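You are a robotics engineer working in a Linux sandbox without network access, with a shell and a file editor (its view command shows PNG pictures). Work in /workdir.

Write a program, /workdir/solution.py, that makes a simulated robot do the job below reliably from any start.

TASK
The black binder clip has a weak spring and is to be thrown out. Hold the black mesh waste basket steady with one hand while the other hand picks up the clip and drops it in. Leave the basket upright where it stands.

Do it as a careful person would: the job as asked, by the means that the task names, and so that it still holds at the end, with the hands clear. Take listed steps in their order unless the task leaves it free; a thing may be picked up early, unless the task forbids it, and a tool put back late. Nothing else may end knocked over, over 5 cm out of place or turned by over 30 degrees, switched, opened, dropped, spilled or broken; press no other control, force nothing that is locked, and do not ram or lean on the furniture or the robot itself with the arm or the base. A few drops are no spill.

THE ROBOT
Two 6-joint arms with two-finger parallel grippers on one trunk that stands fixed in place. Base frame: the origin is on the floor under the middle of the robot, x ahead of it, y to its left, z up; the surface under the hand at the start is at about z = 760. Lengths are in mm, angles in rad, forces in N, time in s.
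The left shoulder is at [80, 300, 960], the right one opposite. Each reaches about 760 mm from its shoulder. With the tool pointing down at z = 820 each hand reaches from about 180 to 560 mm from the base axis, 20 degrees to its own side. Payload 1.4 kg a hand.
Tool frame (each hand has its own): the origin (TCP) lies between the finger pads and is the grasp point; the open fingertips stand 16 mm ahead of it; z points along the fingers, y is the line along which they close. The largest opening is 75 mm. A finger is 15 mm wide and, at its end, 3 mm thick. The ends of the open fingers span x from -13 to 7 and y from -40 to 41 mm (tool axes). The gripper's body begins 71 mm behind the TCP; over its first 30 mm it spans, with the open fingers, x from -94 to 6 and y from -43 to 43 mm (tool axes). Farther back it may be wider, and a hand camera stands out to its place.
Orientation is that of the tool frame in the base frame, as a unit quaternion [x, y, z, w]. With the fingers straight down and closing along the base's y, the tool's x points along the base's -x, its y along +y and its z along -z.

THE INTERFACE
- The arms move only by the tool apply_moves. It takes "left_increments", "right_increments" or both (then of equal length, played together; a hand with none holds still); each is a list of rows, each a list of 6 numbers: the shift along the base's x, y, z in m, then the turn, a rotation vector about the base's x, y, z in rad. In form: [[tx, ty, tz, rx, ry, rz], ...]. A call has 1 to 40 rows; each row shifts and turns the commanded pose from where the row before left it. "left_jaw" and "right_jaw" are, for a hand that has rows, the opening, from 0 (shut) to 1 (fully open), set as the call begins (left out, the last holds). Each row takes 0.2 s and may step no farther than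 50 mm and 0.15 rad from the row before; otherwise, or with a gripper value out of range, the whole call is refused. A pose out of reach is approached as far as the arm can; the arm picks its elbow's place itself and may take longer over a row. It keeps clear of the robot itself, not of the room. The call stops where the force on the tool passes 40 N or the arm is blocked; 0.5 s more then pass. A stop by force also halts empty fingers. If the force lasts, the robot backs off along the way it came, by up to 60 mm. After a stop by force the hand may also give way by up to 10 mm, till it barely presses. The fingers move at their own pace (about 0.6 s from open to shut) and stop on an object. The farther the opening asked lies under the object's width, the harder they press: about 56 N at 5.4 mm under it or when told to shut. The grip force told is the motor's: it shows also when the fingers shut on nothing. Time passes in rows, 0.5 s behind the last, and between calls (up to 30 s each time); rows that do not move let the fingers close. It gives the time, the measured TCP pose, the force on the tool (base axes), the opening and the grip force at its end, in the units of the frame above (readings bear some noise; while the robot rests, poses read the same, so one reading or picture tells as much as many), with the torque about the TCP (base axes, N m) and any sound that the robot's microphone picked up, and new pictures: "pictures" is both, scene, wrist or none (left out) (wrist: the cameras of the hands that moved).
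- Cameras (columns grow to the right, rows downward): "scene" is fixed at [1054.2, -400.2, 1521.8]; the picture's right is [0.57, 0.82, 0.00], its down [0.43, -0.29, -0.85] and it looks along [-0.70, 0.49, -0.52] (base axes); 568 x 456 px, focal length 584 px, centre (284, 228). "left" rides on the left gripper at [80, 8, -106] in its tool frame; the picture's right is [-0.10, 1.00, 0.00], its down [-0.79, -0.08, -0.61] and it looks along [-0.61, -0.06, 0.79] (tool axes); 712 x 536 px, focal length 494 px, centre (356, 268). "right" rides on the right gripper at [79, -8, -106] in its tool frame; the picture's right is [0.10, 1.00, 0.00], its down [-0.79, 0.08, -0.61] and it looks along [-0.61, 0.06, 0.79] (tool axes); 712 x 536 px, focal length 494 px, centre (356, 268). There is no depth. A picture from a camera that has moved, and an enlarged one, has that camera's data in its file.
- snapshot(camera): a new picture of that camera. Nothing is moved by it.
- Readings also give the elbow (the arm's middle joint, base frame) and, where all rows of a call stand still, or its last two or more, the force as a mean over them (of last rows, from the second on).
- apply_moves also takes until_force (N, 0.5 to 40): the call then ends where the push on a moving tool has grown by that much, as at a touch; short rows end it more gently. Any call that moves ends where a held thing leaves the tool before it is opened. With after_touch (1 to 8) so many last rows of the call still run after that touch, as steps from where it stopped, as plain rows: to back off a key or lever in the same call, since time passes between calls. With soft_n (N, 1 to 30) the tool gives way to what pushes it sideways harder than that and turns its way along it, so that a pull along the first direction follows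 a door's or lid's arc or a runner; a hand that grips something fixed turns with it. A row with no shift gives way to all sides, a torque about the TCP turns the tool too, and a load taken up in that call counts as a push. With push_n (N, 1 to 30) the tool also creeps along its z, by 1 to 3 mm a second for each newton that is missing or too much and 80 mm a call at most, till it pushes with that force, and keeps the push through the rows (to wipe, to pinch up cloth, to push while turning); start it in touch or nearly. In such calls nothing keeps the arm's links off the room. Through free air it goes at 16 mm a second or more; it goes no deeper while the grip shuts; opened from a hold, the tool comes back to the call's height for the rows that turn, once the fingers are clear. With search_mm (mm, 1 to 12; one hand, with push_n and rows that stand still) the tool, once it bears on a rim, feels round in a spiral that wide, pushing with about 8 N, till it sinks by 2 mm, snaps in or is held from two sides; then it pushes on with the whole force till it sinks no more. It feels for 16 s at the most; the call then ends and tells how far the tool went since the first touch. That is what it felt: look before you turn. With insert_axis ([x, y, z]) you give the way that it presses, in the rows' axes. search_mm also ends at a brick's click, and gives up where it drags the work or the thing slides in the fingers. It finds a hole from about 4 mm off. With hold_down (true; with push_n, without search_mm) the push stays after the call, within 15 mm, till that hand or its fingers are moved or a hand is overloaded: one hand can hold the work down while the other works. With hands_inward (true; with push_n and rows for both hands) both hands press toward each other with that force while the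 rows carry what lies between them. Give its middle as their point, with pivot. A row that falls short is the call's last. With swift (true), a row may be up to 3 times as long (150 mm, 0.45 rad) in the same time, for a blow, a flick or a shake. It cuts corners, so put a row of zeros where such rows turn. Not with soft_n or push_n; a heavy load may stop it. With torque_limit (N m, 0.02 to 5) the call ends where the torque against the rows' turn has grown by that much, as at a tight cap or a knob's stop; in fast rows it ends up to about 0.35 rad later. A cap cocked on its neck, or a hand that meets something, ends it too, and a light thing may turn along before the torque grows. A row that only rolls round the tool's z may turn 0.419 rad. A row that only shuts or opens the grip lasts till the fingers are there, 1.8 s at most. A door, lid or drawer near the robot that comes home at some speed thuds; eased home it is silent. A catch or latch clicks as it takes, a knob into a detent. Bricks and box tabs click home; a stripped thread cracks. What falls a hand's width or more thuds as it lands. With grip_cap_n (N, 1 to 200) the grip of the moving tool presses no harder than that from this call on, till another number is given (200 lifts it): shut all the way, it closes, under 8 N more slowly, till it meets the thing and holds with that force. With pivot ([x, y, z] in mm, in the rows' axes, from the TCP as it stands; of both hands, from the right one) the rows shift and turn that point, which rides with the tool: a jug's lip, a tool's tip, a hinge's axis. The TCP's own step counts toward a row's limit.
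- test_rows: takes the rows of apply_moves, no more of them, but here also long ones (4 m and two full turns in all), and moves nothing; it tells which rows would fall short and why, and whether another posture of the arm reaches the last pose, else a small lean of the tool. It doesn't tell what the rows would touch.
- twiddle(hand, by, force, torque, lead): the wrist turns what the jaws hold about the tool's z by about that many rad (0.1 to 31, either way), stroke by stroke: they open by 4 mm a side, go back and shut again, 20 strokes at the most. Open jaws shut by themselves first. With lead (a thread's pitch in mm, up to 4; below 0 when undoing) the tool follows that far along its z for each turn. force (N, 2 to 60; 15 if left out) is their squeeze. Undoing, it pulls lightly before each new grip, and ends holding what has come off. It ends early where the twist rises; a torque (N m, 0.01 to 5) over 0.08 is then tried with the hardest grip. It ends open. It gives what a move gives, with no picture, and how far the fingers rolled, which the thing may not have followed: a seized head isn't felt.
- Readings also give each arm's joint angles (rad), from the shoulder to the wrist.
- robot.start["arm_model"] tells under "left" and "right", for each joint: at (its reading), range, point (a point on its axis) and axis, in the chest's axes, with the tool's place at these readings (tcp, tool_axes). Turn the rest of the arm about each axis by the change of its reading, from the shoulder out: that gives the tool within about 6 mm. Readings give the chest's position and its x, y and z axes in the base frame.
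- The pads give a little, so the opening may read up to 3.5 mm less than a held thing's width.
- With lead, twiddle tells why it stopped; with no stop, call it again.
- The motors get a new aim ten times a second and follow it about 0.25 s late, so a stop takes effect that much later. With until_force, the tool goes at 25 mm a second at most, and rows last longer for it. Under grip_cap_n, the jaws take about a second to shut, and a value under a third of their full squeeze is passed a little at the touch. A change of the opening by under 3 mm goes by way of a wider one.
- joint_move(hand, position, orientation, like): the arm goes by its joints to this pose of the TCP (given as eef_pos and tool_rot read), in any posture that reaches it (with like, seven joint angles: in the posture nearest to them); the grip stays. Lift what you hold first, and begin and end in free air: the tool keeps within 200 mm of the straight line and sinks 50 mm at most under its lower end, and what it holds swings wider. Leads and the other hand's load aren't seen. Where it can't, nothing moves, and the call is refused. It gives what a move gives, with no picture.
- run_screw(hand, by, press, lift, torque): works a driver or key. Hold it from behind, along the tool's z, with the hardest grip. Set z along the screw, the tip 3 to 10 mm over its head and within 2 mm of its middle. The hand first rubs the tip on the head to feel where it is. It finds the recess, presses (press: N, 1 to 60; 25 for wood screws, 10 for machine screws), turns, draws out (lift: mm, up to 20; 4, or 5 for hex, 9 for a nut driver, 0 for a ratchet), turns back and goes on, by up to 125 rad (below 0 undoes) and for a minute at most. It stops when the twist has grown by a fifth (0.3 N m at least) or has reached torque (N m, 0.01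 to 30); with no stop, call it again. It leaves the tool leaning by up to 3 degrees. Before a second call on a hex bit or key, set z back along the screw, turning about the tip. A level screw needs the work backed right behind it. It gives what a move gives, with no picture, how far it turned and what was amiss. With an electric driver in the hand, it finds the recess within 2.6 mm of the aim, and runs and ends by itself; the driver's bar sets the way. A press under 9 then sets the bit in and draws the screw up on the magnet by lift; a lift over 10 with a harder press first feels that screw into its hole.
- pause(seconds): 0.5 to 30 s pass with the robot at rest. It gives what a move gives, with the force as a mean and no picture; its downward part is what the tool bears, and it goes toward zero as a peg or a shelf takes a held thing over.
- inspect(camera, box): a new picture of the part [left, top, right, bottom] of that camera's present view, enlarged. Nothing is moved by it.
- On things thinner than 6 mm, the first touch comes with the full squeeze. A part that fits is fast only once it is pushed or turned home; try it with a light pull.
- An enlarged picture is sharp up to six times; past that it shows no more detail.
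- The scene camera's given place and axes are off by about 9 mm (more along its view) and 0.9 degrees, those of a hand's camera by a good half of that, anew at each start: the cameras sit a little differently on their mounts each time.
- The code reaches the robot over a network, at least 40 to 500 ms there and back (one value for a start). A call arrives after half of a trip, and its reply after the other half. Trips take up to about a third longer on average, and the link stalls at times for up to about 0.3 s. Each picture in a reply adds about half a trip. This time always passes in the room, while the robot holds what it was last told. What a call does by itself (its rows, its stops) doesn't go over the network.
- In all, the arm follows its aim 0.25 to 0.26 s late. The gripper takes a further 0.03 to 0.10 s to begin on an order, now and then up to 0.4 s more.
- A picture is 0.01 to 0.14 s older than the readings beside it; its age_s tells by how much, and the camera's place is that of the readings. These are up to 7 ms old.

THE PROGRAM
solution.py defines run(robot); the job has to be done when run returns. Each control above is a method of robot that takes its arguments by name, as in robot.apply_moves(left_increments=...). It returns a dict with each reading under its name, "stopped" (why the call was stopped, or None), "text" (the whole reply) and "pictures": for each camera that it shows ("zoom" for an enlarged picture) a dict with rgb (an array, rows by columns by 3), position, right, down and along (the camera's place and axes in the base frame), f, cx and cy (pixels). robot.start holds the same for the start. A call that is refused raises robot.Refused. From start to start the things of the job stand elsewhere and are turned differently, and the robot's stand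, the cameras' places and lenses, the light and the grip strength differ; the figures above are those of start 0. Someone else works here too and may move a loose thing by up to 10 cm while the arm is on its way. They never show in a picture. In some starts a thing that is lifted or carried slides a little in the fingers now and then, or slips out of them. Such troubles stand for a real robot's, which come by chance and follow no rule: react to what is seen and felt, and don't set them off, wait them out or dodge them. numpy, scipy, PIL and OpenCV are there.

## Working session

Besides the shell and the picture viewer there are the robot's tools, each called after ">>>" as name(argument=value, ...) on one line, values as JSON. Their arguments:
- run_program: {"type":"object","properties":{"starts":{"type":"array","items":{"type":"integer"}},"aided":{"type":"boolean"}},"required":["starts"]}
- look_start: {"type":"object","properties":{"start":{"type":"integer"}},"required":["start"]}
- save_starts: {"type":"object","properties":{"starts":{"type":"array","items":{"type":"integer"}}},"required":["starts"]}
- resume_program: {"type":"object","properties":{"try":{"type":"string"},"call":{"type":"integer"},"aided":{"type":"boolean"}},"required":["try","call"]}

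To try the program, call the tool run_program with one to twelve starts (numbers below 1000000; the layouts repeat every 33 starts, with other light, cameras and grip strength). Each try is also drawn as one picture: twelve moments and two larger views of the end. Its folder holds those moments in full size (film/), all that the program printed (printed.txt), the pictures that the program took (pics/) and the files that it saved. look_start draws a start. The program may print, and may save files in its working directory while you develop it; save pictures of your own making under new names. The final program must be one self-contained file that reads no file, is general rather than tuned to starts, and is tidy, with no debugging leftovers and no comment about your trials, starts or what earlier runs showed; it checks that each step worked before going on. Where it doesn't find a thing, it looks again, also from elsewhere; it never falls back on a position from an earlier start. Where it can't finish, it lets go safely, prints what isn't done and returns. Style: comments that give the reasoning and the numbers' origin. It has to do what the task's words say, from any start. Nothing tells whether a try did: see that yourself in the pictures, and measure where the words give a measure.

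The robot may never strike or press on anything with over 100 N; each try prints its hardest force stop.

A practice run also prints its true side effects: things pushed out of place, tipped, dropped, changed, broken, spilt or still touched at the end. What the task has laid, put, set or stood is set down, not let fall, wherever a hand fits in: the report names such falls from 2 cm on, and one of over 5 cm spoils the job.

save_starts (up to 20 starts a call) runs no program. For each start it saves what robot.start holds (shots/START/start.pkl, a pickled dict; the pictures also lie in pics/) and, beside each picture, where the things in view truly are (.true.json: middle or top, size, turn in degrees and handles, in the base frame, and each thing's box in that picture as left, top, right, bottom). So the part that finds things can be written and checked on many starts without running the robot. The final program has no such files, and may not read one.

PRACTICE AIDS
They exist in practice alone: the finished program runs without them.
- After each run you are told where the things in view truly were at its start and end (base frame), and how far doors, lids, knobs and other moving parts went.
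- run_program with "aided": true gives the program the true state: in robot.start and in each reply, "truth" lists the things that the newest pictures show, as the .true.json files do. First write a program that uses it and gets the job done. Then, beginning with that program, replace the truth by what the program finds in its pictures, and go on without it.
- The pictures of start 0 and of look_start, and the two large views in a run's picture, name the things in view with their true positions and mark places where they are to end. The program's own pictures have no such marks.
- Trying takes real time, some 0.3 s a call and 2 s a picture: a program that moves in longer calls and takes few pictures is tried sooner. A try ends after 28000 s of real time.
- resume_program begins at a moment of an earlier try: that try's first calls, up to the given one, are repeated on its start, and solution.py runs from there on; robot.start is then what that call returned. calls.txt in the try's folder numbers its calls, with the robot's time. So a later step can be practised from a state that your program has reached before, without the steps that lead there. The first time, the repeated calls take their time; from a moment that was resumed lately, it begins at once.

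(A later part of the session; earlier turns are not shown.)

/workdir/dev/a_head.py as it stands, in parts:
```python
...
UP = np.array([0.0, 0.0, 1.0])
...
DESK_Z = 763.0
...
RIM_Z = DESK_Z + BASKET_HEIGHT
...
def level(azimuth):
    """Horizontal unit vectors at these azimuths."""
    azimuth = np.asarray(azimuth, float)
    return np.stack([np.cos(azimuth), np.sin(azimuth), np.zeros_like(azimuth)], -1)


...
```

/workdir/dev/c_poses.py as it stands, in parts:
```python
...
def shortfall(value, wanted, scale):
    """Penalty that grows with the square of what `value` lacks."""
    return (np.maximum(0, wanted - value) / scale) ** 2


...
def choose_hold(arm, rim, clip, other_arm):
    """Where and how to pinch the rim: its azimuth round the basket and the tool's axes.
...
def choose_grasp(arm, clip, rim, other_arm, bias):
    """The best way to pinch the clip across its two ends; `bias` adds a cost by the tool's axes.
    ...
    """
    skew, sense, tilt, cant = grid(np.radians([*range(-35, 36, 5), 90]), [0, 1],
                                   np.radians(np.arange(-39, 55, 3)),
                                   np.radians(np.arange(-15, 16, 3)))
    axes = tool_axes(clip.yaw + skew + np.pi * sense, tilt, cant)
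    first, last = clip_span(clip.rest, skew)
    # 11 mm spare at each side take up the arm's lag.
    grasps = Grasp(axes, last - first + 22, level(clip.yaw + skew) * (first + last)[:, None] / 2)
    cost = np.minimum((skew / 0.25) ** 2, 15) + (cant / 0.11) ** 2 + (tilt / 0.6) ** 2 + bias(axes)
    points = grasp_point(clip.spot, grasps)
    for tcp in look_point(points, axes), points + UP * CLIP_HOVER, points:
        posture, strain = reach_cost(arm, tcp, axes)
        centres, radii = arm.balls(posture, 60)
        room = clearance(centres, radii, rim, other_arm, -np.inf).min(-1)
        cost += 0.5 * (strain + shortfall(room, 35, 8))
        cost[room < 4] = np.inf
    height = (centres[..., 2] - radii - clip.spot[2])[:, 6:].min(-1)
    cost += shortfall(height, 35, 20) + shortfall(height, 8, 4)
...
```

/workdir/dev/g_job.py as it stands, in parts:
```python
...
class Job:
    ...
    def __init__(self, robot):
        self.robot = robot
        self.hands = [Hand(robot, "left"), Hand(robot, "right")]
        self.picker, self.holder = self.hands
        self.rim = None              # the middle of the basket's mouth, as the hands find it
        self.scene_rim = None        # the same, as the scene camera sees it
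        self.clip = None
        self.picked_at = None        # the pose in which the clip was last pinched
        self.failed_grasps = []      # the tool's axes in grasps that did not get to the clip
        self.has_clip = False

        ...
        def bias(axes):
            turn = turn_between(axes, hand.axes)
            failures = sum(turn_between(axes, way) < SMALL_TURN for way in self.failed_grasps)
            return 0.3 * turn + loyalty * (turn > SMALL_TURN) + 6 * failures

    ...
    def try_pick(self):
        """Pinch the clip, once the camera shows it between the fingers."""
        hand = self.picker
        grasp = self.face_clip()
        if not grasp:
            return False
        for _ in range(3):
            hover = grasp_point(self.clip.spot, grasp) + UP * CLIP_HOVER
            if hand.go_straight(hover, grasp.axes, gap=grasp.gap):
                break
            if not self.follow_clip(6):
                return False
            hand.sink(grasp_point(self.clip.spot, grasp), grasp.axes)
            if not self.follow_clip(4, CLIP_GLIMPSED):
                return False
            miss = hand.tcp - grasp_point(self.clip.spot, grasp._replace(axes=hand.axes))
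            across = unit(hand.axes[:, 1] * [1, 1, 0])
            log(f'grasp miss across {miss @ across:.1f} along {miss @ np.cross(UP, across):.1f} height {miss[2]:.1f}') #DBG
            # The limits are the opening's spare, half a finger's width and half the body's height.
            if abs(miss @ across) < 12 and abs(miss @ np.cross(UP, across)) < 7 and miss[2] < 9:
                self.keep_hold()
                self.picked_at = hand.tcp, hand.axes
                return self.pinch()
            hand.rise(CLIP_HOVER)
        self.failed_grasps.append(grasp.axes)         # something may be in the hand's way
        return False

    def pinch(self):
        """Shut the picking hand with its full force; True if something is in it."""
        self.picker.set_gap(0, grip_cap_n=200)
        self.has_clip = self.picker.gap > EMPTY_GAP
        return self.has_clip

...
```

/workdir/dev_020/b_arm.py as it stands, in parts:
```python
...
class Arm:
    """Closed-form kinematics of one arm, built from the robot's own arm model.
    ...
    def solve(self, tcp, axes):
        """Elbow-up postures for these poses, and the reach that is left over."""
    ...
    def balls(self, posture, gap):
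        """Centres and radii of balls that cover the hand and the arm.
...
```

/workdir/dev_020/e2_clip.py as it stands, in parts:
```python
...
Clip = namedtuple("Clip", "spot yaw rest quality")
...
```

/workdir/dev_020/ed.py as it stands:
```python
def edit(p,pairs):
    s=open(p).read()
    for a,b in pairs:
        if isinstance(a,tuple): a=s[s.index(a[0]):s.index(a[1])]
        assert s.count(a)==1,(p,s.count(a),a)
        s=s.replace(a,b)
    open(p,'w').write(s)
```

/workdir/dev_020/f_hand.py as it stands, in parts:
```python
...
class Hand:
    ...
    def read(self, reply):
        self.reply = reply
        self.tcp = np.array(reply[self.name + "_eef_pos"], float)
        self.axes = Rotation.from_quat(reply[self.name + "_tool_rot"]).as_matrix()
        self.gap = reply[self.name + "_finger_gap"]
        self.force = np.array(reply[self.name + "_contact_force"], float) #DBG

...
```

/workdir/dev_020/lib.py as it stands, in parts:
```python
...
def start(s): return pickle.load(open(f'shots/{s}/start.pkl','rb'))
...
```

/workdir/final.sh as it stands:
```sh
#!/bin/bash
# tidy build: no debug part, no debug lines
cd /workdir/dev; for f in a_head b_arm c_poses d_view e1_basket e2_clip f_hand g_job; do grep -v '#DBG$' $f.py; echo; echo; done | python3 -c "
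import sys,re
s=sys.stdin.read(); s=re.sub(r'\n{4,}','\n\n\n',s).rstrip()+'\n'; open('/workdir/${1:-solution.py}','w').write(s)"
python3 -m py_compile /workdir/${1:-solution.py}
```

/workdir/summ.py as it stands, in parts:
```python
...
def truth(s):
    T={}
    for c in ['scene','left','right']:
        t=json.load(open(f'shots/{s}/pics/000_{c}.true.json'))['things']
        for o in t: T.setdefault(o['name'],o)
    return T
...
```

```bash
cd /workdir && python3 - <<'E'
import sys; sys.path.insert(0,'dev')
from ed import edit
edit('dev/c_poses.py',[
('''    cost = np.minimum((skew / 0.25) ** 2, 15) + (cant / 0.11) ** 2 + (tilt / 0.6) ** 2 + bias(axes)
''','''    cost = np.minimum((skew / 0.25) ** 2, 15) + (tilt / 0.6) ** 2 + bias(axes)
    # With a cant, the upper fingertip meets the clip this high; that must be well under its 16 mm.
    raised = np.abs(np.sin(cant)) * (grasps.gap + last - first) / 2
    cost += (raised / 5) ** 2 + shortfall(16 - raised, 7, 1.5)
'''),
])
edit('dev/g_job.py',[
('''                self.picked_at = hand.tcp, hand.axes
                return self.pinch()
''','''                self.picked_at = hand.tcp, hand.axes
                if self.pinch():
                    return True
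                break
'''),
('''         # something may be in the hand's way''',''),
('''      # the tool's axes in grasps that did not get to the clip''','''      # the tool's axes in grasps that were blocked or missed'''),
])
E
cat > dev/t30.py <<'E'
exec(open('dev/lib.py').read())
from multiprocessing import Pool
OUT=[]
def log(*a): OUT.append(a)
def one(k):
    s=start(k); A={n:Arm(s['arm_model'][n],np.array(s['chest position'])) for n in('left','right')}
    T=truth(k); B,C=T['waste paper basket'],T['binder clip']
    rim=np.array(B['centre'][:2]+[RIM_Z])+[10,0,0]; yaw=np.radians(C['yaw']); spot=np.array(C['centre'][:2]+[DESK_Z])-15*level(yaw+np.pi/2)+[10,0,0]
    ax0=Rotation.from_quat(s['left_tool_rot']).as_matrix()
    L=A['left'].balls(A['left'].solve(np.array(s['left_eef_pos']),ax0)[0],75)
    az,ax=choose_hold(A['right'],rim,spot,L); R=A['right'].balls(A['right'].solve(rim+level(az)*126-UP*10,ax)[0],7)
    def t(p,y):
        OUT.clear()
        try:
            choose_grasp(A['left'],Clip(p,y,0,1),rim,R,lambda a:0); c=float(OUT[-1][-1].split()[-1]); g=OUT[-1][1]
            return f'{g[0]:3.0f}/{g[2]:3.0f}:{c:<3.0f}'
        except Trouble: return '     X     '
    d0=np.arctan2(*(rim-spot)[1::-1])
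    return f'{k:2d} {t(spot,yaw)} | '+' '.join(t(spot+r*level(d0+d),yaw) for r in (50,90) for d in np.radians([-30,0,30,60]))
with Pool(2) as P:
    for l in P.map(one,range(33)): print(l)
E
time python3 dev/t30.py
```

```text
 0 -20/ -9:5   | -15/-12:6   -35/ -9:10  -35/-12:12  -35/ -9:12  -10/-12:7    35/ 15:21   90/ -6:24   90/  9:23 
 1   0/  0:0   |   0/  0:0     0/  0:0     0/  0:1     0/  0:1     0/  0:0     0/ -3:1     0/  0:1     5/  0:2  
 2   0/  3:1   |   0/  6:1     5/  9:3     0/ 12:4     0/ 12:3     5/ -6:2    25/  6:5    35/ -9:9   -35/-12:12 
 3   0/  0:0   |   0/  0:0     0/  0:0     0/  0:0     0/  0:0     0/ -3:1     0/ -6:4     5/ -3:2     0/ -3:0  
 4   0/  0:0   |   0/  0:0     0/  0:0     0/  0:1     0/  0:1     0/  0:1   -10/ -3:2    -5/ -3:2     0/  0:1  
 5   0/-12:4   |   0/-15:10   90/ -3:18   90/  0:17  -35/-12:14   35/-12:16       X       90/ -9:36   90/  6:22 
 6   0/  0:1   |   0/  0:1     5/  0:1     0/  3:2    10/  3:4     0/  0:1     0/  0:1     5/  3:3     5/ 12:10 
 7   5/ -3:1   |   0/ -3:0     5/ -3:1    10/ -6:2    15/ -3:3     0/  0:1     5/  3:2    10/ -9:4    25/  6:7  
 8   0/  0:0   |   0/  0:0     0/ -3:0     0/  0:0     0/  0:0     0/  0:1     0/ -3:2    -5/ -3:1     0/  0:0  
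 9   0/ -6:1   |  15/ -9:4    35/ -9:10   35/-12:12   -5/-12:7    35/ -3:17   90/ -6:38   90/ -6:28   90/  0:16 
10   0/ -3:1   |   0/ -6:3    10/  3:4    15/  0:3    10/  6:2    15/ -6:11   20/ -6:25   10/  9:11   25/ -3:5  
11  -5/ -9:2   |   0/-12:3    35/ -9:10  -30/-12:12  -30/ -9:9    25/ -9:7    35/  9:14   90/ -3:21  -35/-12:18 
12   0/  0:0   |   0/  0:0     0/  0:0     0/  0:1     0/  0:1     0/  0:0     0/ -3:1     0/  0:1     0/  0:2  
13   0/  3:2   |   0/  0:1     5/  3:3     5/  3:5     0/ 12:10    0/  0:1     5/  3:4     0/ 15:20       X     
14   0/  0:1   |   0/  0:1     0/  0:1     0/  0:1     5/  0:2    -5/ -3:2   -10/ -3:6   -10/  0:4    10/  3:4  
15  -5/ -3:1   | -10/ -6:2   -15/ -9:4   -20/ -6:5   -20/ -3:4    10/-12:6    90/ -3:21   90/  0:20  -30/ -6:8  
16   0/ -3:0   |   0/ -6:1     0/ -9:2   -10/ -9:3    15/  6:2   -10/ -6:2    30/  3:7    25/  9:8    15/ 12:6  
17   0/  0:1   |   0/  0:1     0/  0:1     0/  0:1     0/  0:2     0/  0:1     0/  0:1     0/  0:3     5/  3:5  
18  -5/ -6:2   |   5/-12:5     0/-15:13  -20/-12:14  -25/ -9:7    35/-12:12   90/ -6:38   90/ -9:35  -35/-12:14 
19   0/  0:0   |   0/  0:0     0/  0:0     0/  0:0     0/  0:1     0/  0:0     0/ -3:1     0/  0:1     0/  0:1  
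20  -5/ -9:2   |  15/ -9:5    30/  3:8    30/  9:8    35/ -9:9    25/ -3:15   35/ 15:44   30/ 12:18   90/ -3:19 
21   0/  0:0   |   0/  0:0     0/  0:0     0/  0:0     0/  0:0     0/  0:0     0/ -3:1     0/  0:1     0/  0:1  
22  15/ -6:3   |  10/ -6:2    15/ -9:4    25/  9:7    30/  9:9    10/ -3:3    20/  6:8    30/ 12:14   35/ 12:18 
23   0/  0:0   |   0/  0:0     0/  0:0     0/  0:0     0/  0:0     0/  0:0     0/ -3:1     0/  0:0     0/  0:0  
24  10/  3:3   |   0/  0:1     5/  3:2    10/  6:5    15/  9:8     0/  0:1     0/  3:2    10/  9:8        X     
25 -20/ -6:6   | -25/-12:16   90/  3:21  -35/-12:26  -35/-12:27   90/ -3:21       X           X           X     
26  25/  9:9   |  10/  6:4    20/  6:8    25/ 12:16   30/ 15:35    0/  3:4     0/ 12:23       X           X     
27 -15/  6:2   |  -5/  6:2     0/ 12:3    25/ -9:6    30/ -9:8    10/  3:1    15/ -6:3    25/ -9:7    35/ 12:14 
28 -10/ -9:3   |   0/-12:4   -30/-12:10  -30/-12:11  -35/ -9:9    25/ -9:6    35/ 12:14   90/ -6:30  -35/-12:17 
29   0/  0:0   |   0/  0:0     0/  0:1     0/  0:1     0/  0:1     0/  0:0     0/ -3:1     0/  0:1     0/  3:2  
30   0/  6:1   |   0/ -6:1     0/-12:3   -10/-12:5   -20/ -9:5     0/ -9:2    30/  9:8   -35/-12:15  -35/ -9:10 
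31   0/  0:0   |   0/  0:0     0/  0:0     0/  0:0     0/  0:1     0/  0:0     0/ -3:1     0/  0:1     0/  0:1  
32   0/  0:0   |   0/  0:0     0/  0:0     0/  0:0     0/  0:1     0/  0:0     0/ -3:1     0/  0:1     0/  0:1  
real	1m8.924s
user	1m42.410s
sys	0m25.800s
```

```bash
cd /workdir && ./final.sh && awk 'length>100' solution.py; python3 -m pyflakes solution.py 2>/dev/null; grep -n "DBG\|log(\|dbg_\|INFO" solution.py; wc -l solution.py; md5sum solution.py
```

```text
430:            self.blurs[blur] = np.log(cv2.GaussianBlur(self.grey, (0, 0), blur) + 8)
440:            shade = np.log(cv2.GaussianBlur(self.grey, (0, 0), 1.2) + 40)     # 40 mutes dark grain
595:    rough += 2 * np.maximum(0, shade - np.log(120))        # too light for black paint
614:                - 0.5 * np.maximum(0, darkest - np.log(70)) - 0.015 * (places[:, 2] / 15) ** 2)
1297 solution.py
4124da52c67934cf181a021f1bac292e  solution.py
```

>>> run_program(starts=[2024,2025,2026,2027,2028,2029,2030,2031,2032,2033,2034])

```text
start 2024: the program ran to its end; ended at 144 s after 65 calls; force stops 0; side effects: none; picture: runs/023_start2024/film.png
truly, at the start (base frame, mm): waste paper basket middle [516.0, -177.0, 908.0], turned -135.0 degrees; binder clip middle [568.0, 76.0, 771.0], turned -49.0 degrees; console power button middle [623.0, -336.0, 790.0], slid to -0.0 (shut 0.0, open 1.0); track nine pan knob middle [563.0, 417.0, 678.0], turned to 135.0 degrees (shut 0.0, open 270.0); track six pan knob middle [586.0, 393.0, 678.0], turned to 135.0 degrees (shut 0.0, open 270.0); track three pan knob middle [608.0, 369.0, 678.0], turned to 135.0 degrees (shut 0.0, open 270.0); tempo dial middle [667.0, -439.0, 991.0], turned to 135.0 degrees (shut 0.0, open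 270.0); track five pan knob middle [608.0, 415.0, 678.0], turned to 135.0 degrees (shut 0.0, open 270.0); top c piano key middle [497.0, 494.0, 645.0], turned to -0.0 degrees (shut 0.0, open 3.0); track two pan knob middle [631.0, 391.0, 678.0], turned to 135.0 degrees (shut 0.0, open 270.0); high a sharp piano key middle [540.0, 496.0, 652.0], turned to -0.0 degrees (shut 0.0, open 3.0); high b piano key middle [506.0, 515.0, 645.0], turned to -0.0 degrees (shut 0.0, open 3.0); high g sharp piano key middle [559.0, 514.0, 652.0], turned to -0.0 degrees (shut 0.0, open 3.0); high a piano key middle [524.0, 532.0, 645.0], turned to -0.0 degrees (shut 0.0, open 3.0); drum pad eight middle [710.0, -472.0, 1013.0], slid to -0.0 (shut 0.0, open 1.0); foam wedge middle [731.0, -413.0, 963.0], turned -133.0 degrees
truly, at the end (base frame, mm): waste paper basket middle [517.0, -176.0, 908.0], turned -136.0 degrees; binder clip middle [537.0, -163.0, 775.0], turned -144.0 degrees; tempo dial middle [667.0, -439.0, 991.0], turned to 135.0 degrees (shut 0.0, open 270.0); drum pad eight middle [710.0, -472.0, 1013.0], slid to -0.0 (shut 0.0, open 1.0); drum click button middle [742.0, -322.0, 967.0], slid to -0.0 (shut 0.0, open 1.0); drum pad seven middle [737.0, -443.0, 1013.0], slid to -0.0 (shut 0.0, open 1.0); drum solo button middle [756.0, -335.0, 979.0], slid to -0.0 (shut 0.0, open 1.0); drum undo button middle [763.0, -299.0, 967.0], slid to -0.0 (shut 0.0, open 1.0); drum bass button middle [770.0, -348.0, 990.0], slid to -0.0 (shut 0.0, open 1.0); drum pad six middle [764.0, -413.0, 1013.0], slid to -0.0 (shut 0.0, open 1.0); drum pad sixteen middle [733.0, -494.0, 1032.0], slid to -0.0 (shut 0.0, open 1.0); drum kit button middle [777.0, -312.0, 979.0], slid to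 -0.0 (shut 0.0, open 1.0); drum pad fifteen middle [760.0, -464.0, 1032.0], slid to -0.0 (shut 0.0, open 1.0); drum pad five middle [791.0, -384.0, 1013.0], slid to -0.0 (shut 0.0, open 1.0); drum drums button middle [791.0, -325.0, 990.0], slid to -0.0 (shut 0.0, open 1.0); foam wedge middle [731.0, -413.0, 963.0], turned -133.0 degrees
truly, parts that move: console power button slides from 0 (shut) to 1 (open) mm: -0 at the start, -0 to -0 on the way, -0 at the end; track nine pan knob turns from 0 (shut) to 270 (open) degrees: 135 at the start, 135 to 135 on the way, 135 at the end; track six pan knob turns from 0 (shut) to 270 (open) degrees: 135 at the start, 135 to 135 on the way, 135 at the end; track three pan knob turns from 0 (shut) to 270 (open) degrees: 135 at the start, 135 to 135 on the way, 135 at the end; tempo dial turns from 0 (shut) to 270 (open) degrees: 135 at the start, 135 to 135 on the way, 135 at the end; track five pan knob turns from 0 (shut) to 270 (open) degrees: 135 at the start, 135 to 135 on the way, 135 at the end; top c piano key turns from 0 (shut) to 3 (open) degrees: -0 at the start, -0 to -0 on the way, -0 at the end; track two pan knob turns from 0 (shut) to 270 (open) degrees: 135 at the start, 135 to 135 on the way, 135 at the end
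The clip is in the basket.

start 2025: the program ran to its end; ended at 74 s after 37 calls; force stops 0; side effects: none; picture: runs/023_start2025/film.png
truly, at the start (base frame, mm): waste paper basket middle [511.0, -100.0, 908.0], turned -135.0 degrees; binder clip middle [588.0, 175.0, 771.0], turned -135.0 degrees; mouse mat middle [556.0, -32.0, 761.0], turned -137.0 degrees; track six pan knob middle [656.0, 393.0, 678.0], turned to 135.0 degrees (shut 0.0, open 270.0); computer mouse middle [618.0, 39.0, 784.0], turned -122.0 degrees; top c piano key middle [568.0, 494.0, 645.0], turned to -0.0 degrees (shut 0.0, open 3.0); track three pan knob middle [679.0, 369.0, 678.0], turned to 135.0 degrees (shut 0.0, open 270.0); track five pan knob middle [679.0, 415.0, 678.0], turned to 135.0 degrees (shut 0.0, open 270.0); console eject button middle [754.0, -272.0, 790.0], slid to -0.0 (shut 0.0, open 1.0); high b piano key middle [577.0, 515.0, 645.0], turned to -0.0 degrees (shut 0.0, open 3.0); high a sharp piano key middle [611.0, 496.0, 652.0], turned to -0.0 degrees (shut 0.0, open 3.0); tempo dial middle [737.0, -439.0, 991.0], turned to 135.0 degrees (shut 0.0, open 270.0); track two pan knob middle [701.0, 391.0, 678.0], turned to 135.0 degrees (shut 0.0, open 270.0); left mouse button middle [655.0, 28.0, 788.0], slid to -0.0 (shut 0.0, open 1.0); mouse wheel middle [648.0, 17.0, 789.0], turned to 0.0 degrees (shut 0.0, open 360.0); high a piano key middle [595.0, 532.0, 645.0], turned to -0.0 degrees (shut 0.0, open 3.0)
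truly, at the end (base frame, mm): waste paper basket middle [512.0, -97.0, 908.0], turned -137.0 degrees; binder clip middle [509.0, -133.0, 775.0], turned -121.0 degrees; tempo dial middle [737.0, -439.0, 991.0], turned to 135.0 degrees (shut 0.0, open 270.0); drum click button middle [812.0, -322.0, 967.0], slid to -0.0 (shut 0.0, open 1.0); drum solo button middle [827.0, -335.0, 979.0], slid to -0.0 (shut 0.0, open 1.0); drum undo button middle [833.0, -299.0, 967.0], slid to -0.0 (shut 0.0, open 1.0); drum pad eight middle [780.0, -472.0, 1013.0], slid to -0.0 (shut 0.0, open 1.0); drum bass button middle [841.0, -348.0, 990.0], slid to -0.0 (shut 0.0, open 1.0); drum kit button middle [848.0, -312.0, 979.0], slid to -0.0 (shut 0.0, open 1.0); drum pad seven middle [808.0, -443.0, 1013.0], slid to -0.0 (shut 0.0, open 1.0); drum erase button middle [854.0, -276.0, 967.0], slid to -0.0 (shut 0.0, open 1.0); drum pad six middle [835.0, -413.0, 1013.0], slid to -0.0 (shut 0.0, open 1.0); mouse mat middle [557.0, -32.0, 761.0], turned -136.0 degrees; drum drums button middle [862.0, -325.0, 990.0], slid to -0.0 (shut 0.0, open 1.0); drum hold button middle [869.0, -289.0, 979.0], slid to -0.0 (shut 0.0, open 1.0); drum pad five middle [862.0, -384.0, 1013.0], slid to -0.0 (shut 0.0, open 1.0)
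truly, parts that move: track six pan knob turns from 0 (shut) to 270 (open) degrees: 135 at the start, 135 to 135 on the way, 135 at the end; top c piano key turns from 0 (shut) to 3 (open) degrees: -0 at the start, -0 to -0 on the way, -0 at the end; track three pan knob turns from 0 (shut) to 270 (open) degrees: 135 at the start, 135 to 135 on the way, 135 at the end; track five pan knob turns from 0 (shut) to 270 (open) degrees: 135 at the start, 135 to 135 on the way, 135 at the end; console eject button slides from 0 (shut) to 1 (open) mm: -0 at the start, -0 to -0 on the way, -0 at the end; high b piano key turns from 0 (shut) to 3 (open) degrees: -0 at the start, -0 to -0 on the way, -0 at the end; high a sharp piano key turns from 0 (shut) to 3 (open) degrees: -0 at the start, -0 to -0 on the way, -0 at the end; tempo dial turns from 0 (shut) to 270 (open) degrees: 135 at the start, 135 to 135 on the way, 135 at the end
The clip is in the basket.

start 2026: the program ran to its end; ended at 84 s after 36 calls; force stops 0; side effects: none; picture: runs/023_start2026/film.png
truly, at the start (base frame, mm): waste paper basket middle [574.0, -235.0, 908.0], turned -135.0 degrees; binder clip middle [652.0, 41.0, 771.0], turned -135.0 degrees; track nine pan knob middle [633.0, 346.0, 678.0], turned to 135.0 degrees (shut 0.0, open 270.0); top c piano key middle [568.0, 424.0, 645.0], turned to -0.0 degrees (shut 0.0, open 3.0); high b piano key middle [577.0, 445.0, 645.0], turned to -0.0 degrees (shut 0.0, open 3.0); track six pan knob middle [656.0, 322.0, 678.0], turned to 135.0 degrees (shut 0.0, open 270.0); track eight pan knob middle [656.0, 368.0, 678.0], turned to 135.0 degrees (shut 0.0, open 270.0); high a sharp piano key middle [611.0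, 425.0, 652.0], turned to -0.0 degrees (shut 0.0, open 3.0); track three pan knob middle [679.0, 299.0, 678.0], turned to 135.0 degrees (shut 0.0, open 270.0); high a piano key middle [595.0, 461.0, 645.0], turned to -0.0 degrees (shut 0.0, open 3.0); track five pan knob middle [679.0, 344.0, 678.0], turned to 135.0 degrees (shut 0.0, open 270.0); high g sharp piano key middle [629.0, 443.0, 652.0], turned to -0.0 degrees (shut 0.0, open 3.0); track seven pan knob middle [678.0, 389.0, 678.0], turned to 135.0 degrees (shut 0.0, open 270.0); mouse mat middle [620.0, -166.0, 761.0], turned -137.0 degrees; high g piano key middle [613.0, 478.0, 645.0], turned to -0.0 degrees (shut 0.0, open 3.0); track two pan knob middle [701.0, 320.0, 678.0], turned to 135.0 degrees (shut 0.0, open 270.0)
truly, at the end (base frame, mm): waste paper basket middle [577.0, -233.0, 908.0], turned -134.0 degrees; binder clip middle [551.0, -246.0, 775.0], turned -152.0 degrees; tempo dial middle [737.0, -510.0, 991.0], turned to 135.0 degrees (shut 0.0, open 270.0); drum click button middle [812.0, -392.0, 967.0], slid to -0.0 (shut 0.0, open 1.0); drum pad eight middle [780.0, -543.0, 1013.0], slid to -0.0 (shut 0.0, open 1.0); drum solo button middle [827.0, -406.0, 979.0], slid to -0.0 (shut 0.0, open 1.0); drum pad seven middle [808.0, -513.0, 1013.0], slid to -0.0 (shut 0.0, open 1.0); drum undo button middle [833.0, -370.0, 967.0], slid to -0.0 (shut 0.0, open 1.0); drum bass button middle [841.0, -419.0, 990.0], slid to -0.0 (shut 0.0, open 1.0); drum pad six middle [835.0, -484.0, 1013.0], slid to -0.0 (shut 0.0, open 1.0); drum kit button middle [848.0, -383.0, 979.0], slid to -0.0 (shut 0.0, open 1.0); drum pad sixteen middle [804.0, -564.0, 1032.0], slid to -0.0 (shut 0.0, open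 1.0); drum pad fifteen middle [831.0, -535.0, 1032.0], slid to -0.0 (shut 0.0, open 1.0); drum drums button middle [862.0, -396.0, 990.0], slid to -0.0 (shut 0.0, open 1.0); drum erase button middle [854.0, -347.0, 967.0], slid to -0.0 (shut 0.0, open 1.0); drum pad five middle [862.0, -455.0, 1013.0], slid to -0.0 (shut 0.0, open 1.0)
truly, parts that move: track nine pan knob turns from 0 (shut) to 270 (open) degrees: 135 at the start, 135 to 135 on the way, 135 at the end; top c piano key turns from 0 (shut) to 3 (open) degrees: -0 at the start, -0 to -0 on the way, -0 at the end; high b piano key turns from 0 (shut) to 3 (open) degrees: -0 at the start, -0 to -0 on the way, -0 at the end; track six pan knob turns from 0 (shut) to 270 (open) degrees: 135 at the start, 135 to 135 on the way, 135 at the end; track eight pan knob turns from 0 (shut) to 270 (open) degrees: 135 at the start, 135 to 135 on the way, 135 at the end; high a sharp piano key turns from 0 (shut) to 3 (open) degrees: -0 at the start, -0 to -0 on the way, -0 at the end; track three pan knob turns from 0 (shut) to 270 (open) degrees: 135 at the start, 135 to 135 on the way, 135 at the end; high a piano key turns from 0 (shut) to 3 (open) degrees: -0 at the start, -0 to -0 on the way, -0 at the end
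The clip is in the basket.

start 2027: the program ran to its end; ended at 76 s after 34 calls; force stops 0; side effects: none; picture: runs/023_start2027/film.png
truly, at the start (base frame, mm): waste paper basket middle [568.0, -40.0, 908.0], turned -135.0 degrees; binder clip middle [618.0, 202.0, 771.0], turned -142.0 degrees; console power button middle [623.0, -336.0, 790.0], slid to -0.0 (shut 0.0, open 1.0); track nine pan knob middle [563.0, 417.0, 678.0], turned to 135.0 degrees (shut 0.0, open 270.0); console eject button middle [683.0, -272.0, 790.0], slid to -0.0 (shut 0.0, open 1.0); track three pan knob middle [608.0, 369.0, 678.0], turned to 135.0 degrees (shut 0.0, open 270.0); track eight pan knob middle [585.0, 438.0, 678.0], turned to 135.0 degrees (shut 0.0, open 270.0); tempo dial middle [667.0, -439.0, 991.0], turned to 135.0 degrees (shut 0.0, open 270.0); top c piano key middle [497.0, 494.0, 645.0], turned to -0.0 degrees (shut 0.0, open 3.0); track two pan knob middle [631.0, 391.0, 678.0], turned to 135.0 degrees (shut 0.0, open 270.0); high a sharp piano key middle [540.0, 496.0, 652.0], turned to -0.0 degrees (shut 0.0, open 3.0); high b piano key middle [506.0, 515.0, 645.0], turned to -0.0 degrees (shut 0.0, open 3.0); keyboard right key middle [722.0, 290.0, 778.0], slid to -0.0 (shut 0.0, open 3.0); drum click button middle [742.0, -322.0, 967.0], slid to -0.0 (shut 0.0, open 1.0); high g sharp piano key middle [559.0, 514.0, 652.0], turned to -0.0 degrees (shut 0.0, open 3.0); keyboard down key middle [736.0, 303.0, 778.0], slid to -0.0 (shut 0.0, open 3.0)
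truly, at the end (base frame, mm): waste paper basket middle [569.0, -41.0, 908.0], turned -135.0 degrees; binder clip middle [590.0, -50.0, 775.0], turned -122.0 degrees; drum click button middle [742.0, -322.0, 967.0], slid to -0.0 (shut 0.0, open 1.0); drum undo button middle [763.0, -299.0, 967.0], slid to -0.0 (shut 0.0, open 1.0); drum solo button middle [756.0, -335.0, 979.0], slid to -0.0 (shut 0.0, open 1.0); drum kit button middle [777.0, -312.0, 979.0], slid to -0.0 (shut 0.0, open 1.0); tempo dial middle [667.0, -439.0, 991.0], turned to 135.0 degrees (shut 0.0, open 270.0); drum bass button middle [770.0, -348.0, 990.0], slid to -0.0 (shut 0.0, open 1.0); drum erase button middle [784.0, -276.0, 967.0], slid to -0.0 (shut 0.0, open 1.0); drum drums button middle [791.0, -325.0, 990.0], slid to -0.0 (shut 0.0, open 1.0); drum hold button middle [798.0, -289.0, 979.0], slid to -0.0 (shut 0.0, open 1.0); drum stop button middle [805.0, -253.0, 967.0], slid to -0.0 (shut 0.0, open 1.0); drum shift button middle [812.0, -303.0, 990.0], slid to -0.0 (shut 0.0, open 1.0); drum pad six middle [764.0, -413.0, 1013.0], slid to -0.0 (shut 0.0, open 1.0); drum tap button middle [819.0, -267.0, 979.0], slid to -0.0 (shut 0.0, open 1.0); drum pad five middle [791.0, -384.0, 1013.0], slid to -0.0 (shut 0.0, open 1.0)
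truly, parts that move: console power button slides from 0 (shut) to 1 (open) mm: -0 at the start, -0 to -0 on the way, -0 at the end; track nine pan knob turns from 0 (shut) to 270 (open) degrees: 135 at the start, 135 to 135 on the way, 135 at the end; console eject button slides from 0 (shut) to 1 (open) mm: -0 at the start, -0 to -0 on the way, -0 at the end; track three pan knob turns from 0 (shut) to 270 (open) degrees: 135 at the start, 135 to 135 on the way, 135 at the end; track eight pan knob turns from 0 (shut) to 270 (open) degrees: 135 at the start, 135 to 135 on the way, 135 at the end; tempo dial turns from 0 (shut) to 270 (open) degrees: 135 at the start, 135 to 135 on the way, 135 at the end; top c piano key turns from 0 (shut) to 3 (open) degrees: -0 at the start, -0 to -0 on the way, -0 at the end; track two pan knob turns from 0 (shut) to 270 (open) degrees: 135 at the start, 135 to 135 on the way, 135 at the end
The clip is in the basket.

start 2028: the program ran to its end; ended at 72 s after 32 calls; force stops 0; side effects: none; picture: runs/023_start2028/film.png
truly, at the start (base frame, mm): waste paper basket middle [541.0, -67.0, 908.0], turned -135.0 degrees; binder clip middle [595.0, 178.0, 771.0], turned 111.0 degrees; track six pan knob middle [586.0, 393.0, 678.0], turned to 135.0 degrees (shut 0.0, open 270.0); track three pan knob middle [608.0, 369.0, 678.0], turned to 135.0 degrees (shut 0.0, open 270.0); tempo dial middle [667.0, -439.0, 991.0], turned to 135.0 degrees (shut 0.0, open 270.0); track two pan knob middle [631.0, 391.0, 678.0], turned to 135.0 degrees (shut 0.0, open 270.0); top c piano key middle [497.0, 494.0, 645.0], turned to -0.0 degrees (shut 0.0, open 3.0); high a sharp piano key middle [540.0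, 496.0, 652.0], turned to -0.0 degrees (shut 0.0, open 3.0); high b piano key middle [506.0, 515.0, 645.0], turned to -0.0 degrees (shut 0.0, open 3.0); keyboard right key middle [722.0, 290.0, 778.0], slid to -0.0 (shut 0.0, open 3.0); track one pan knob middle [653.0, 412.0, 678.0], turned to 135.0 degrees (shut 0.0, open 270.0); computer mouse middle [648.0, 72.0, 784.0], turned -122.0 degrees; drum click button middle [742.0, -322.0, 967.0], slid to -0.0 (shut 0.0, open 1.0); high g sharp piano key middle [559.0, 514.0, 652.0], turned to -0.0 degrees (shut 0.0, open 3.0); high a piano key middle [524.0, 532.0, 645.0], turned to -0.0 degrees (shut 0.0, open 3.0); drum solo button middle [756.0, -335.0, 979.0], slid to -0.0 (shut 0.0, open 1.0)
truly, at the end (base frame, mm): waste paper basket middle [552.0, -64.0, 908.0], turned -141.0 degrees; binder clip middle [502.0, -40.0, 775.0], turned 63.0 degrees; drum click button middle [742.0, -322.0, 967.0], slid to -0.0 (shut 0.0, open 1.0); tempo dial middle [667.0, -439.0, 991.0], turned to 135.0 degrees (shut 0.0, open 270.0); drum undo button middle [763.0, -299.0, 967.0], slid to -0.0 (shut 0.0, open 1.0); drum solo button middle [756.0, -335.0, 979.0], slid to -0.0 (shut 0.0, open 1.0); drum kit button middle [777.0, -312.0, 979.0], slid to -0.0 (shut 0.0, open 1.0); drum erase button middle [784.0, -276.0, 967.0], slid to -0.0 (shut 0.0, open 1.0); drum bass button middle [770.0, -348.0, 990.0], slid to -0.0 (shut 0.0, open 1.0); drum hold button middle [798.0, -289.0, 979.0], slid to -0.0 (shut 0.0, open 1.0); drum drums button middle [791.0, -325.0, 990.0], slid to -0.0 (shut 0.0, open 1.0); drum stop button middle [805.0, -253.0, 967.0], slid to -0.0 (shut 0.0, open 1.0); drum shift button middle [812.0,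 -303.0, 990.0], slid to -0.0 (shut 0.0, open 1.0); drum pad seven middle [737.0, -443.0, 1013.0], slid to -0.0 (shut 0.0, open 1.0); drum pad six middle [764.0, -413.0, 1013.0], slid to -0.0 (shut 0.0, open 1.0); drum tap button middle [819.0, -267.0, 979.0], slid to -0.0 (shut 0.0, open 1.0)
truly, parts that move: track six pan knob turns from 0 (shut) to 270 (open) degrees: 135 at the start, 135 to 135 on the way, 135 at the end; track three pan knob turns from 0 (shut) to 270 (open) degrees: 135 at the start, 135 to 135 on the way, 135 at the end; tempo dial turns from 0 (shut) to 270 (open) degrees: 135 at the start, 135 to 135 on the way, 135 at the end; track two pan knob turns from 0 (shut) to 270 (open) degrees: 135 at the start, 135 to 135 on the way, 135 at the end; top c piano key turns from 0 (shut) to 3 (open) degrees: -0 at the start, -0 to -0 on the way, -0 at the end; high a sharp piano key turns from 0 (shut) to 3 (open) degrees: -0 at the start, -0 to -0 on the way, -0 at the end; high b piano key turns from 0 (shut) to 3 (open) degrees: -0 at the start, -0 to -0 on the way, -0 at the end; keyboard right key slides from 0 (shut) to 3 (open) mm: -0 at the start, -0 to -0 on the way, -0 at the end
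The clip is in the basket.

start 2029: the program ran to its end; ended at 86 s after 32 calls; force stops 0; side effects: none; picture: runs/023_start2029/film.png
truly, at the start (base frame, mm): waste paper basket middle [447.0, -37.0, 908.0], turned -135.0 degrees; binder clip middle [522.0, 226.0, 771.0], turned -45.0 degrees; computer mouse middle [554.0, 102.0, 784.0], turned -122.0 degrees; console power button middle [658.0, -301.0, 790.0], slid to -0.0 (shut 0.0, open 1.0); left mouse button middle [592.0, 92.0, 788.0], slid to -0.0 (shut 0.0, open 1.0); mouse wheel middle [584.0, 81.0, 789.0], turned to 0.0 degrees (shut 0.0, open 360.0); right mouse button middle [577.0, 69.0, 788.0], slid to -0.0 (shut 0.0, open 1.0); mouse mat middle [493.0, 32.0, 761.0], turned -137.0 degrees; track nine pan knob middle [598.0, 452.0, 678.0], turned to 135.0 degrees (shut 0.0, open 270.0); track three pan knob middle [644.0, 405.0, 678.0], turned to 135.0 degrees (shut 0.0, open 270.0); console eject button middle [718.0, -236.0, 790.0], slid to -0.0 (shut 0.0, open 1.0); top c piano key middle [533.0, 530.0, 645.0], turned to -0.0 degrees (shut 0.0, open 3.0); track two pan knob middle [666.0, 426.0, 678.0], turned to 135.0 degrees (shut 0.0, open 270.0); high a sharp piano key middle [575.0, 531.0, 652.0], turned to -0.0 degrees (shut 0.0, open 3.0); high b piano key middle [542.0, 551.0, 645.0], turned to -0.0 degrees (shut 0.0, open 3.0); high a piano key middle [560.0, 567.0, 645.0], turned to -0.0 degrees (shut 0.0, open 3.0)
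truly, at the end (base frame, mm): waste paper basket middle [449.0, -33.0, 908.0], turned -138.0 degrees; binder clip middle [454.0, -52.0, 775.0], turned -137.0 degrees; tempo dial middle [702.0, -403.0, 991.0], turned to 135.0 degrees (shut 0.0, open 270.0); drum click button middle [777.0, -286.0, 967.0], slid to -0.0 (shut 0.0, open 1.0); mouse mat middle [493.0, 32.0, 761.0], turned -137.0 degrees; drum undo button middle [798.0, -264.0, 967.0], slid to -0.0 (shut 0.0, open 1.0); drum solo button middle [791.0, -300.0, 979.0], slid to -0.0 (shut 0.0, open 1.0); computer mouse middle [554.0, 102.0, 784.0], turned -122.0 degrees; right mouse button middle [577.0, 69.0, 788.0], slid to -0.0 (shut 0.0, open 1.0); drum kit button middle [812.0, -277.0, 979.0], slid to -0.0 (shut 0.0, open 1.0); drum bass button middle [806.0, -313.0, 990.0], slid to -0.0 (shut 0.0, open 1.0); drum erase button middle [819.0, -241.0, 967.0], slid to -0.0 (shut 0.0, open 1.0); drum pad eight middle [745.0, -437.0, 1013.0], slid to -0.0 (shut 0.0, open 1.0); left mouse button middle [592.0, 92.0, 788.0], slid to -0.0 (shut 0.0, open 1.0); drum pad seven middle [772.0, -407.0, 1013.0], slid to -0.0 (shut 0.0, open 1.0); drum drums button middle [827.0, -290.0, 990.0], slid to -0.0 (shut 0.0, open 1.0)
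truly, parts that move: console power button slides from 0 (shut) to 1 (open) mm: -0 at the start, -0 to -0 on the way, -0 at the end; left mouse button slides from 0 (shut) to 1 (open) mm: -0 at the start, -0 to -0 on the way, -0 at the end; mouse wheel turns from 0 (shut) to 360 (open) degrees: 0 at the start, 0 to 0 on the way, 0 at the end; right mouse button slides from 0 (shut) to 1 (open) mm: -0 at the start, -0 to -0 on the way, -0 at the end; track nine pan knob turns from 0 (shut) to 270 (open) degrees: 135 at the start, 135 to 135 on the way, 135 at the end; track three pan knob turns from 0 (shut) to 270 (open) degrees: 135 at the start, 135 to 135 on the way, 135 at the end; console eject button slides from 0 (shut) to 1 (open) mm: -0 at the start, -0 to -0 on the way, -0 at the end; top c piano key turns from 0 (shut) to 3 (open) degrees: -0 at the start, -0 to -0 on the way, -0 at the end
The clip is in the basket.

start 2030: the program ran to its end; ended at 71 s after 32 calls; force stops 0; side effects: none; picture: runs/023_start2030/film.png
truly, at the start (base frame, mm): waste paper basket middle [513.0, -244.0, 908.0], turned -135.0 degrees; binder clip middle [590.0, 32.0, 771.0], turned -135.0 degrees; track nine pan knob middle [563.0, 346.0, 678.0], turned to 135.0 degrees (shut 0.0, open 270.0); track six pan knob middle [586.0, 322.0, 678.0], turned to 135.0 degrees (shut 0.0, open 270.0); track eight pan knob middle [585.0, 368.0, 678.0], turned to 135.0 degrees (shut 0.0, open 270.0); top c piano key middle [497.0, 424.0, 645.0], turned to -0.0 degrees (shut 0.0, open 3.0); track three pan knob middle [608.0, 299.0, 678.0], turned to 135.0 degrees (shut 0.0, open 270.0); track five pan knob middle [608.0, 344.0, 678.0], turned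 to 135.0 degrees (shut 0.0, open 270.0); high b piano key middle [506.0, 445.0, 645.0], turned to -0.0 degrees (shut 0.0, open 3.0); high a sharp piano key middle [540.0, 425.0, 652.0], turned to -0.0 degrees (shut 0.0, open 3.0); track seven pan knob middle [607.0, 389.0, 678.0], turned to 135.0 degrees (shut 0.0, open 270.0); track two pan knob middle [631.0, 320.0, 678.0], turned to 135.0 degrees (shut 0.0, open 270.0); high a piano key middle [524.0, 461.0, 645.0], turned to -0.0 degrees (shut 0.0, open 3.0); high g sharp piano key middle [559.0, 443.0, 652.0], turned to -0.0 degrees (shut 0.0, open 3.0); track four pan knob middle [630.0, 365.0, 678.0], turned to 135.0 degrees (shut 0.0, open 270.0); track one pan knob middle [653.0, 342.0, 678.0], turned to 135.0 degrees (shut 0.0, open 270.0)
truly, at the end (base frame, mm): waste paper basket middle [514.0, -244.0, 908.0], turned -135.0 degrees; binder clip middle [509.0, -229.0, 775.0], turned -139.0 degrees; tempo dial middle [667.0, -510.0, 991.0], turned to 135.0 degrees (shut 0.0, open 270.0); drum pad eight middle [710.0, -543.0, 1013.0], slid to -0.0 (shut 0.0, open 1.0); drum click button middle [742.0, -392.0, 967.0], slid to -0.0 (shut 0.0, open 1.0); drum pad seven middle [737.0, -513.0, 1013.0], slid to -0.0 (shut 0.0, open 1.0); drum solo button middle [756.0, -406.0, 979.0], slid to -0.0 (shut 0.0, open 1.0); drum bass button middle [770.0, -419.0, 990.0], slid to -0.0 (shut 0.0, open 1.0); drum undo button middle [763.0, -370.0, 967.0], slid to -0.0 (shut 0.0, open 1.0); drum pad six middle [764.0, -484.0, 1013.0], slid to -0.0 (shut 0.0, open 1.0); drum pad sixteen middle [733.0, -564.0, 1032.0], slid to -0.0 (shut 0.0, open 1.0); drum kit button middle [777.0, -383.0, 979.0], slid to -0.0 (shut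 0.0, open 1.0); drum pad fifteen middle [760.0, -535.0, 1032.0], slid to -0.0 (shut 0.0, open 1.0); drum drums button middle [791.0, -396.0, 990.0], slid to -0.0 (shut 0.0, open 1.0); drum pad five middle [791.0, -455.0, 1013.0], slid to -0.0 (shut 0.0, open 1.0); drum erase button middle [784.0, -347.0, 967.0], slid to -0.0 (shut 0.0, open 1.0)
truly, parts that move: track nine pan knob turns from 0 (shut) to 270 (open) degrees: 135 at the start, 135 to 135 on the way, 135 at the end; track six pan knob turns from 0 (shut) to 270 (open) degrees: 135 at the start, 135 to 135 on the way, 135 at the end; track eight pan knob turns from 0 (shut) to 270 (open) degrees: 135 at the start, 135 to 135 on the way, 135 at the end; top c piano key turns from 0 (shut) to 3 (open) degrees: -0 at the start, -0 to -0 on the way, -0 at the end; track three pan knob turns from 0 (shut) to 270 (open) degrees: 135 at the start, 135 to 135 on the way, 135 at the end; track five pan knob turns from 0 (shut) to 270 (open) degrees: 135 at the start, 135 to 135 on the way, 135 at the end; high b piano key turns from 0 (shut) to 3 (open) degrees: -0 at the start, -0 to -0 on the way, -0 at the end; high a sharp piano key turns from 0 (shut) to 3 (open) degrees: -0 at the start, -0 to -0 on the way, -0 at the end
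The clip is in the basket.

start 2031: the program ran to its end; ended at 79 s after 32 calls; force stops 0; side effects: none; picture: runs/023_start2031/film.png
truly, at the start (base frame, mm): waste paper basket middle [499.0, -180.0, 908.0], turned -135.0 degrees; binder clip middle [528.0, 43.0, 771.0], turned 114.0 degrees; console power button middle [694.0, -336.0, 790.0], slid to -0.0 (shut 0.0, open 1.0); track six pan knob middle [656.0, 393.0, 678.0], turned to 135.0 degrees (shut 0.0, open 270.0); top c piano key middle [568.0, 494.0, 645.0], turned to -0.0 degrees (shut 0.0, open 3.0); mouse mat middle [544.0, -112.0, 761.0], turned -137.0 degrees; track three pan knob middle [679.0, 369.0, 678.0], turned to 135.0 degrees (shut 0.0, open 270.0); track five pan knob middle [679.0, 415.0, 678.0], turned to 135.0 degrees (shut 0.0, open 270.0); high b piano key middle [577.0, 515.0, 645.0], turned to -0.0 degrees (shut 0.0, open 3.0); high a sharp piano key middle [611.0, 496.0, 652.0], turned to -0.0 degrees (shut 0.0, open 3.0); tempo dial middle [737.0, -439.0, 991.0], turned to 135.0 degrees (shut 0.0, open 270.0); track two pan knob middle [701.0, 391.0, 678.0], turned to 135.0 degrees (shut 0.0, open 270.0); high a piano key middle [595.0, 532.0, 645.0], turned to -0.0 degrees (shut 0.0, open 3.0); high g sharp piano key middle [629.0, 514.0, 652.0], turned to -0.0 degrees (shut 0.0, open 3.0); track one pan knob middle [724.0, 412.0, 678.0], turned to 135.0 degrees (shut 0.0, open 270.0); high g piano key middle [613.0, 549.0, 645.0], turned to -0.0 degrees (shut 0.0, open 3.0)
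truly, at the end (base frame, mm): waste paper basket middle [498.0, -176.0, 908.0], turned -130.0 degrees; binder clip middle [485.0, -135.0, 775.0], turned 31.0 degrees; tempo dial middle [737.0, -439.0, 991.0], turned to 135.0 degrees (shut 0.0, open 270.0); drum pad eight middle [780.0, -472.0, 1013.0], slid to -0.0 (shut 0.0, open 1.0); drum click button middle [812.0, -322.0, 967.0], slid to -0.0 (shut 0.0, open 1.0); drum pad seven middle [808.0, -443.0, 1013.0], slid to -0.0 (shut 0.0, open 1.0); mouse mat middle [544.0, -112.0, 761.0], turned -137.0 degrees; drum solo button middle [827.0, -335.0, 979.0], slid to -0.0 (shut 0.0, open 1.0); computer mouse middle [606.0, -41.0, 784.0], turned -122.0 degrees; drum pad sixteen middle [804.0, -494.0, 1032.0], slid to -0.0 (shut 0.0, open 1.0); right mouse button middle [629.0, -74.0, 788.0], slid to -0.0 (shut 0.0, open 1.0); drum pad six middle [835.0, -413.0, 1013.0], slid to -0.0 (shut 0.0, open 1.0); drum undo button middle [833.0, -299.0, 967.0], slid to -0.0 (shut 0.0, open 1.0); drum bass button middle [841.0, -348.0, 990.0], slid to -0.0 (shut 0.0, open 1.0); mouse wheel middle [636.0, -63.0, 789.0], turned to -0.0 degrees (shut 0.0, open 360.0); left mouse button middle [643.0, -52.0, 788.0], slid to -0.0 (shut 0.0, open 1.0)
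truly, parts that move: console power button slides from 0 (shut) to 1 (open) mm: -0 at the start, -0 to -0 on the way, -0 at the end; track six pan knob turns from 0 (shut) to 270 (open) degrees: 135 at the start, 135 to 135 on the way, 135 at the end; top c piano key turns from 0 (shut) to 3 (open) degrees: -0 at the start, -0 to -0 on the way, -0 at the end; track three pan knob turns from 0 (shut) to 270 (open) degrees: 135 at the start, 135 to 135 on the way, 135 at the end; track five pan knob turns from 0 (shut) to 270 (open) degrees: 135 at the start, 135 to 135 on the way, 135 at the end; high b piano key turns from 0 (shut) to 3 (open) degrees: -0 at the start, -0 to -0 on the way, -0 at the end; high a sharp piano key turns from 0 (shut) to 3 (open) degrees: -0 at the start, -0 to -0 on the way, -0 at the end; tempo dial turns from 0 (shut) to 270 (open) degrees: 135 at the start, 135 to 135 on the way, 135 at the end
The clip is in the basket.

start 2032: the program ran to its end; ended at 74 s after 34 calls; force stops 0; side effects: none; picture: runs/023_start2032/film.png
truly, at the start (base frame, mm): waste paper basket middle [441.0, -238.0, 908.0], turned -135.0 degrees; binder clip middle [519.0, 38.0, 771.0], turned -135.0 degrees
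truly, at the end (base frame, mm): waste paper basket middle [441.0, -237.0, 908.0], turned -136.0 degrees; binder clip middle [444.0, -227.0, 775.0], turned -135.0 degrees; tempo dial middle [702.0, -474.0, 991.0], turned to 135.0 degrees (shut 0.0, open 270.0); mouse mat middle [487.0, -169.0, 761.0], turned -137.0 degrees; computer mouse middle [549.0, -98.0, 784.0], turned -122.0 degrees; right studio speaker middle [566.0, -807.0, 1141.0], turned -172.0 degrees; right mouse button middle [571.0, -132.0, 788.0], slid to -0.0 (shut 0.0, open 1.0); isolation pad middle [559.0, -802.0, 1000.0], turned -172.0 degrees; left mouse button middle [586.0, -109.0, 788.0], slid to -0.0 (shut 0.0, open 1.0); drum pad eight middle [745.0, -507.0, 1013.0], slid to -0.0 (shut 0.0, open 1.0); drum pad sixteen middle [768.0, -529.0, 1032.0], slid to -0.0 (shut 0.0, open 1.0); drum pad seven middle [772.0, -478.0, 1013.0], slid to -0.0 (shut 0.0, open 1.0)
truly, parts that move: tempo dial turns from 0 (shut) to 270 (open) degrees: 135 at the start, 135 to 135 on the way, 135 at the end; drum pad eight slides from 0 (shut) to 1 (open) mm: -0 at the start, -0 to -0 on the way, -0 at the end; drum pad seven slides from 0 (shut) to 1 (open) mm: -0 at the start, -0 to -0 on the way, -0 at the end; drum click button slides from 0 (shut) to 1 (open) mm: -0 at the start, -0 to -0 on the way, -0 at the end; drum pad sixteen slides from 0 (shut) to 1 (open) mm: -0 at the start, -0 to -0 on the way, -0 at the end; drum solo button slides from 0 (shut) to 1 (open) mm: -0 at the start, -0 to -0 on the way, -0 at the end; console power button slides from 0 (shut) to 1 (open) mm: -0 at the start, -0 to -0 on the way, -0 at the end; drum pad six slides from 0 (shut) to 1 (open) mm: -0 at the start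, -0 to -0 on the way, -0 at the end
The clip is in the basket.

start 2033: the program ran to its end; ended at 93 s after 39 calls; force stops 0; side effects: none; picture: runs/023_start2033/film.png
truly, at the start (base frame, mm): waste paper basket middle [465.0, -214.0, 908.0], turned -135.0 degrees; binder clip middle [501.0, 8.0, 771.0], turned -47.0 degrees; console power button middle [658.0, -371.0, 790.0], slid to -0.0 (shut 0.0, open 1.0); track nine pan knob middle [598.0, 382.0, 678.0], turned to 135.0 degrees (shut 0.0, open 270.0); track six pan knob middle [621.0, 358.0, 678.0], turned to 135.0 degrees (shut 0.0, open 270.0); top c piano key middle [533.0, 459.0, 645.0], turned to -0.0 degrees (shut 0.0, open 3.0); mouse mat middle [511.0, -145.0, 761.0], turned -137.0 degrees; track eight pan knob middle [620.0, 403.0, 678.0], turned to 135.0 degrees (shut 0.0, open 270.0); track three pan knob middle [644.0, 334.0, 678.0], turned to 135.0 degrees (shut 0.0, open 270.0); track five pan knob middle [643.0, 379.0, 678.0], turned to 135.0 degrees (shut 0.0, open 270.0); high b piano key middle [542.0, 480.0, 645.0], turned to -0.0 degrees (shut 0.0, open 3.0); high a sharp piano key middle [575.0, 460.0, 652.0], turned to -0.0 degrees (shut 0.0, open 3.0); track two pan knob middle [666.0, 355.0, 678.0], turned to 135.0 degrees (shut 0.0, open 270.0); tempo dial middle [702.0, -474.0, 991.0], turned to 135.0 degrees (shut 0.0, open 270.0); high a piano key middle [560.0, 497.0, 645.0], turned to -0.0 degrees (shut 0.0, open 3.0); high g sharp piano key middle [594.0, 478.0, 652.0], turned to -0.0 degrees (shut 0.0, open 3.0)
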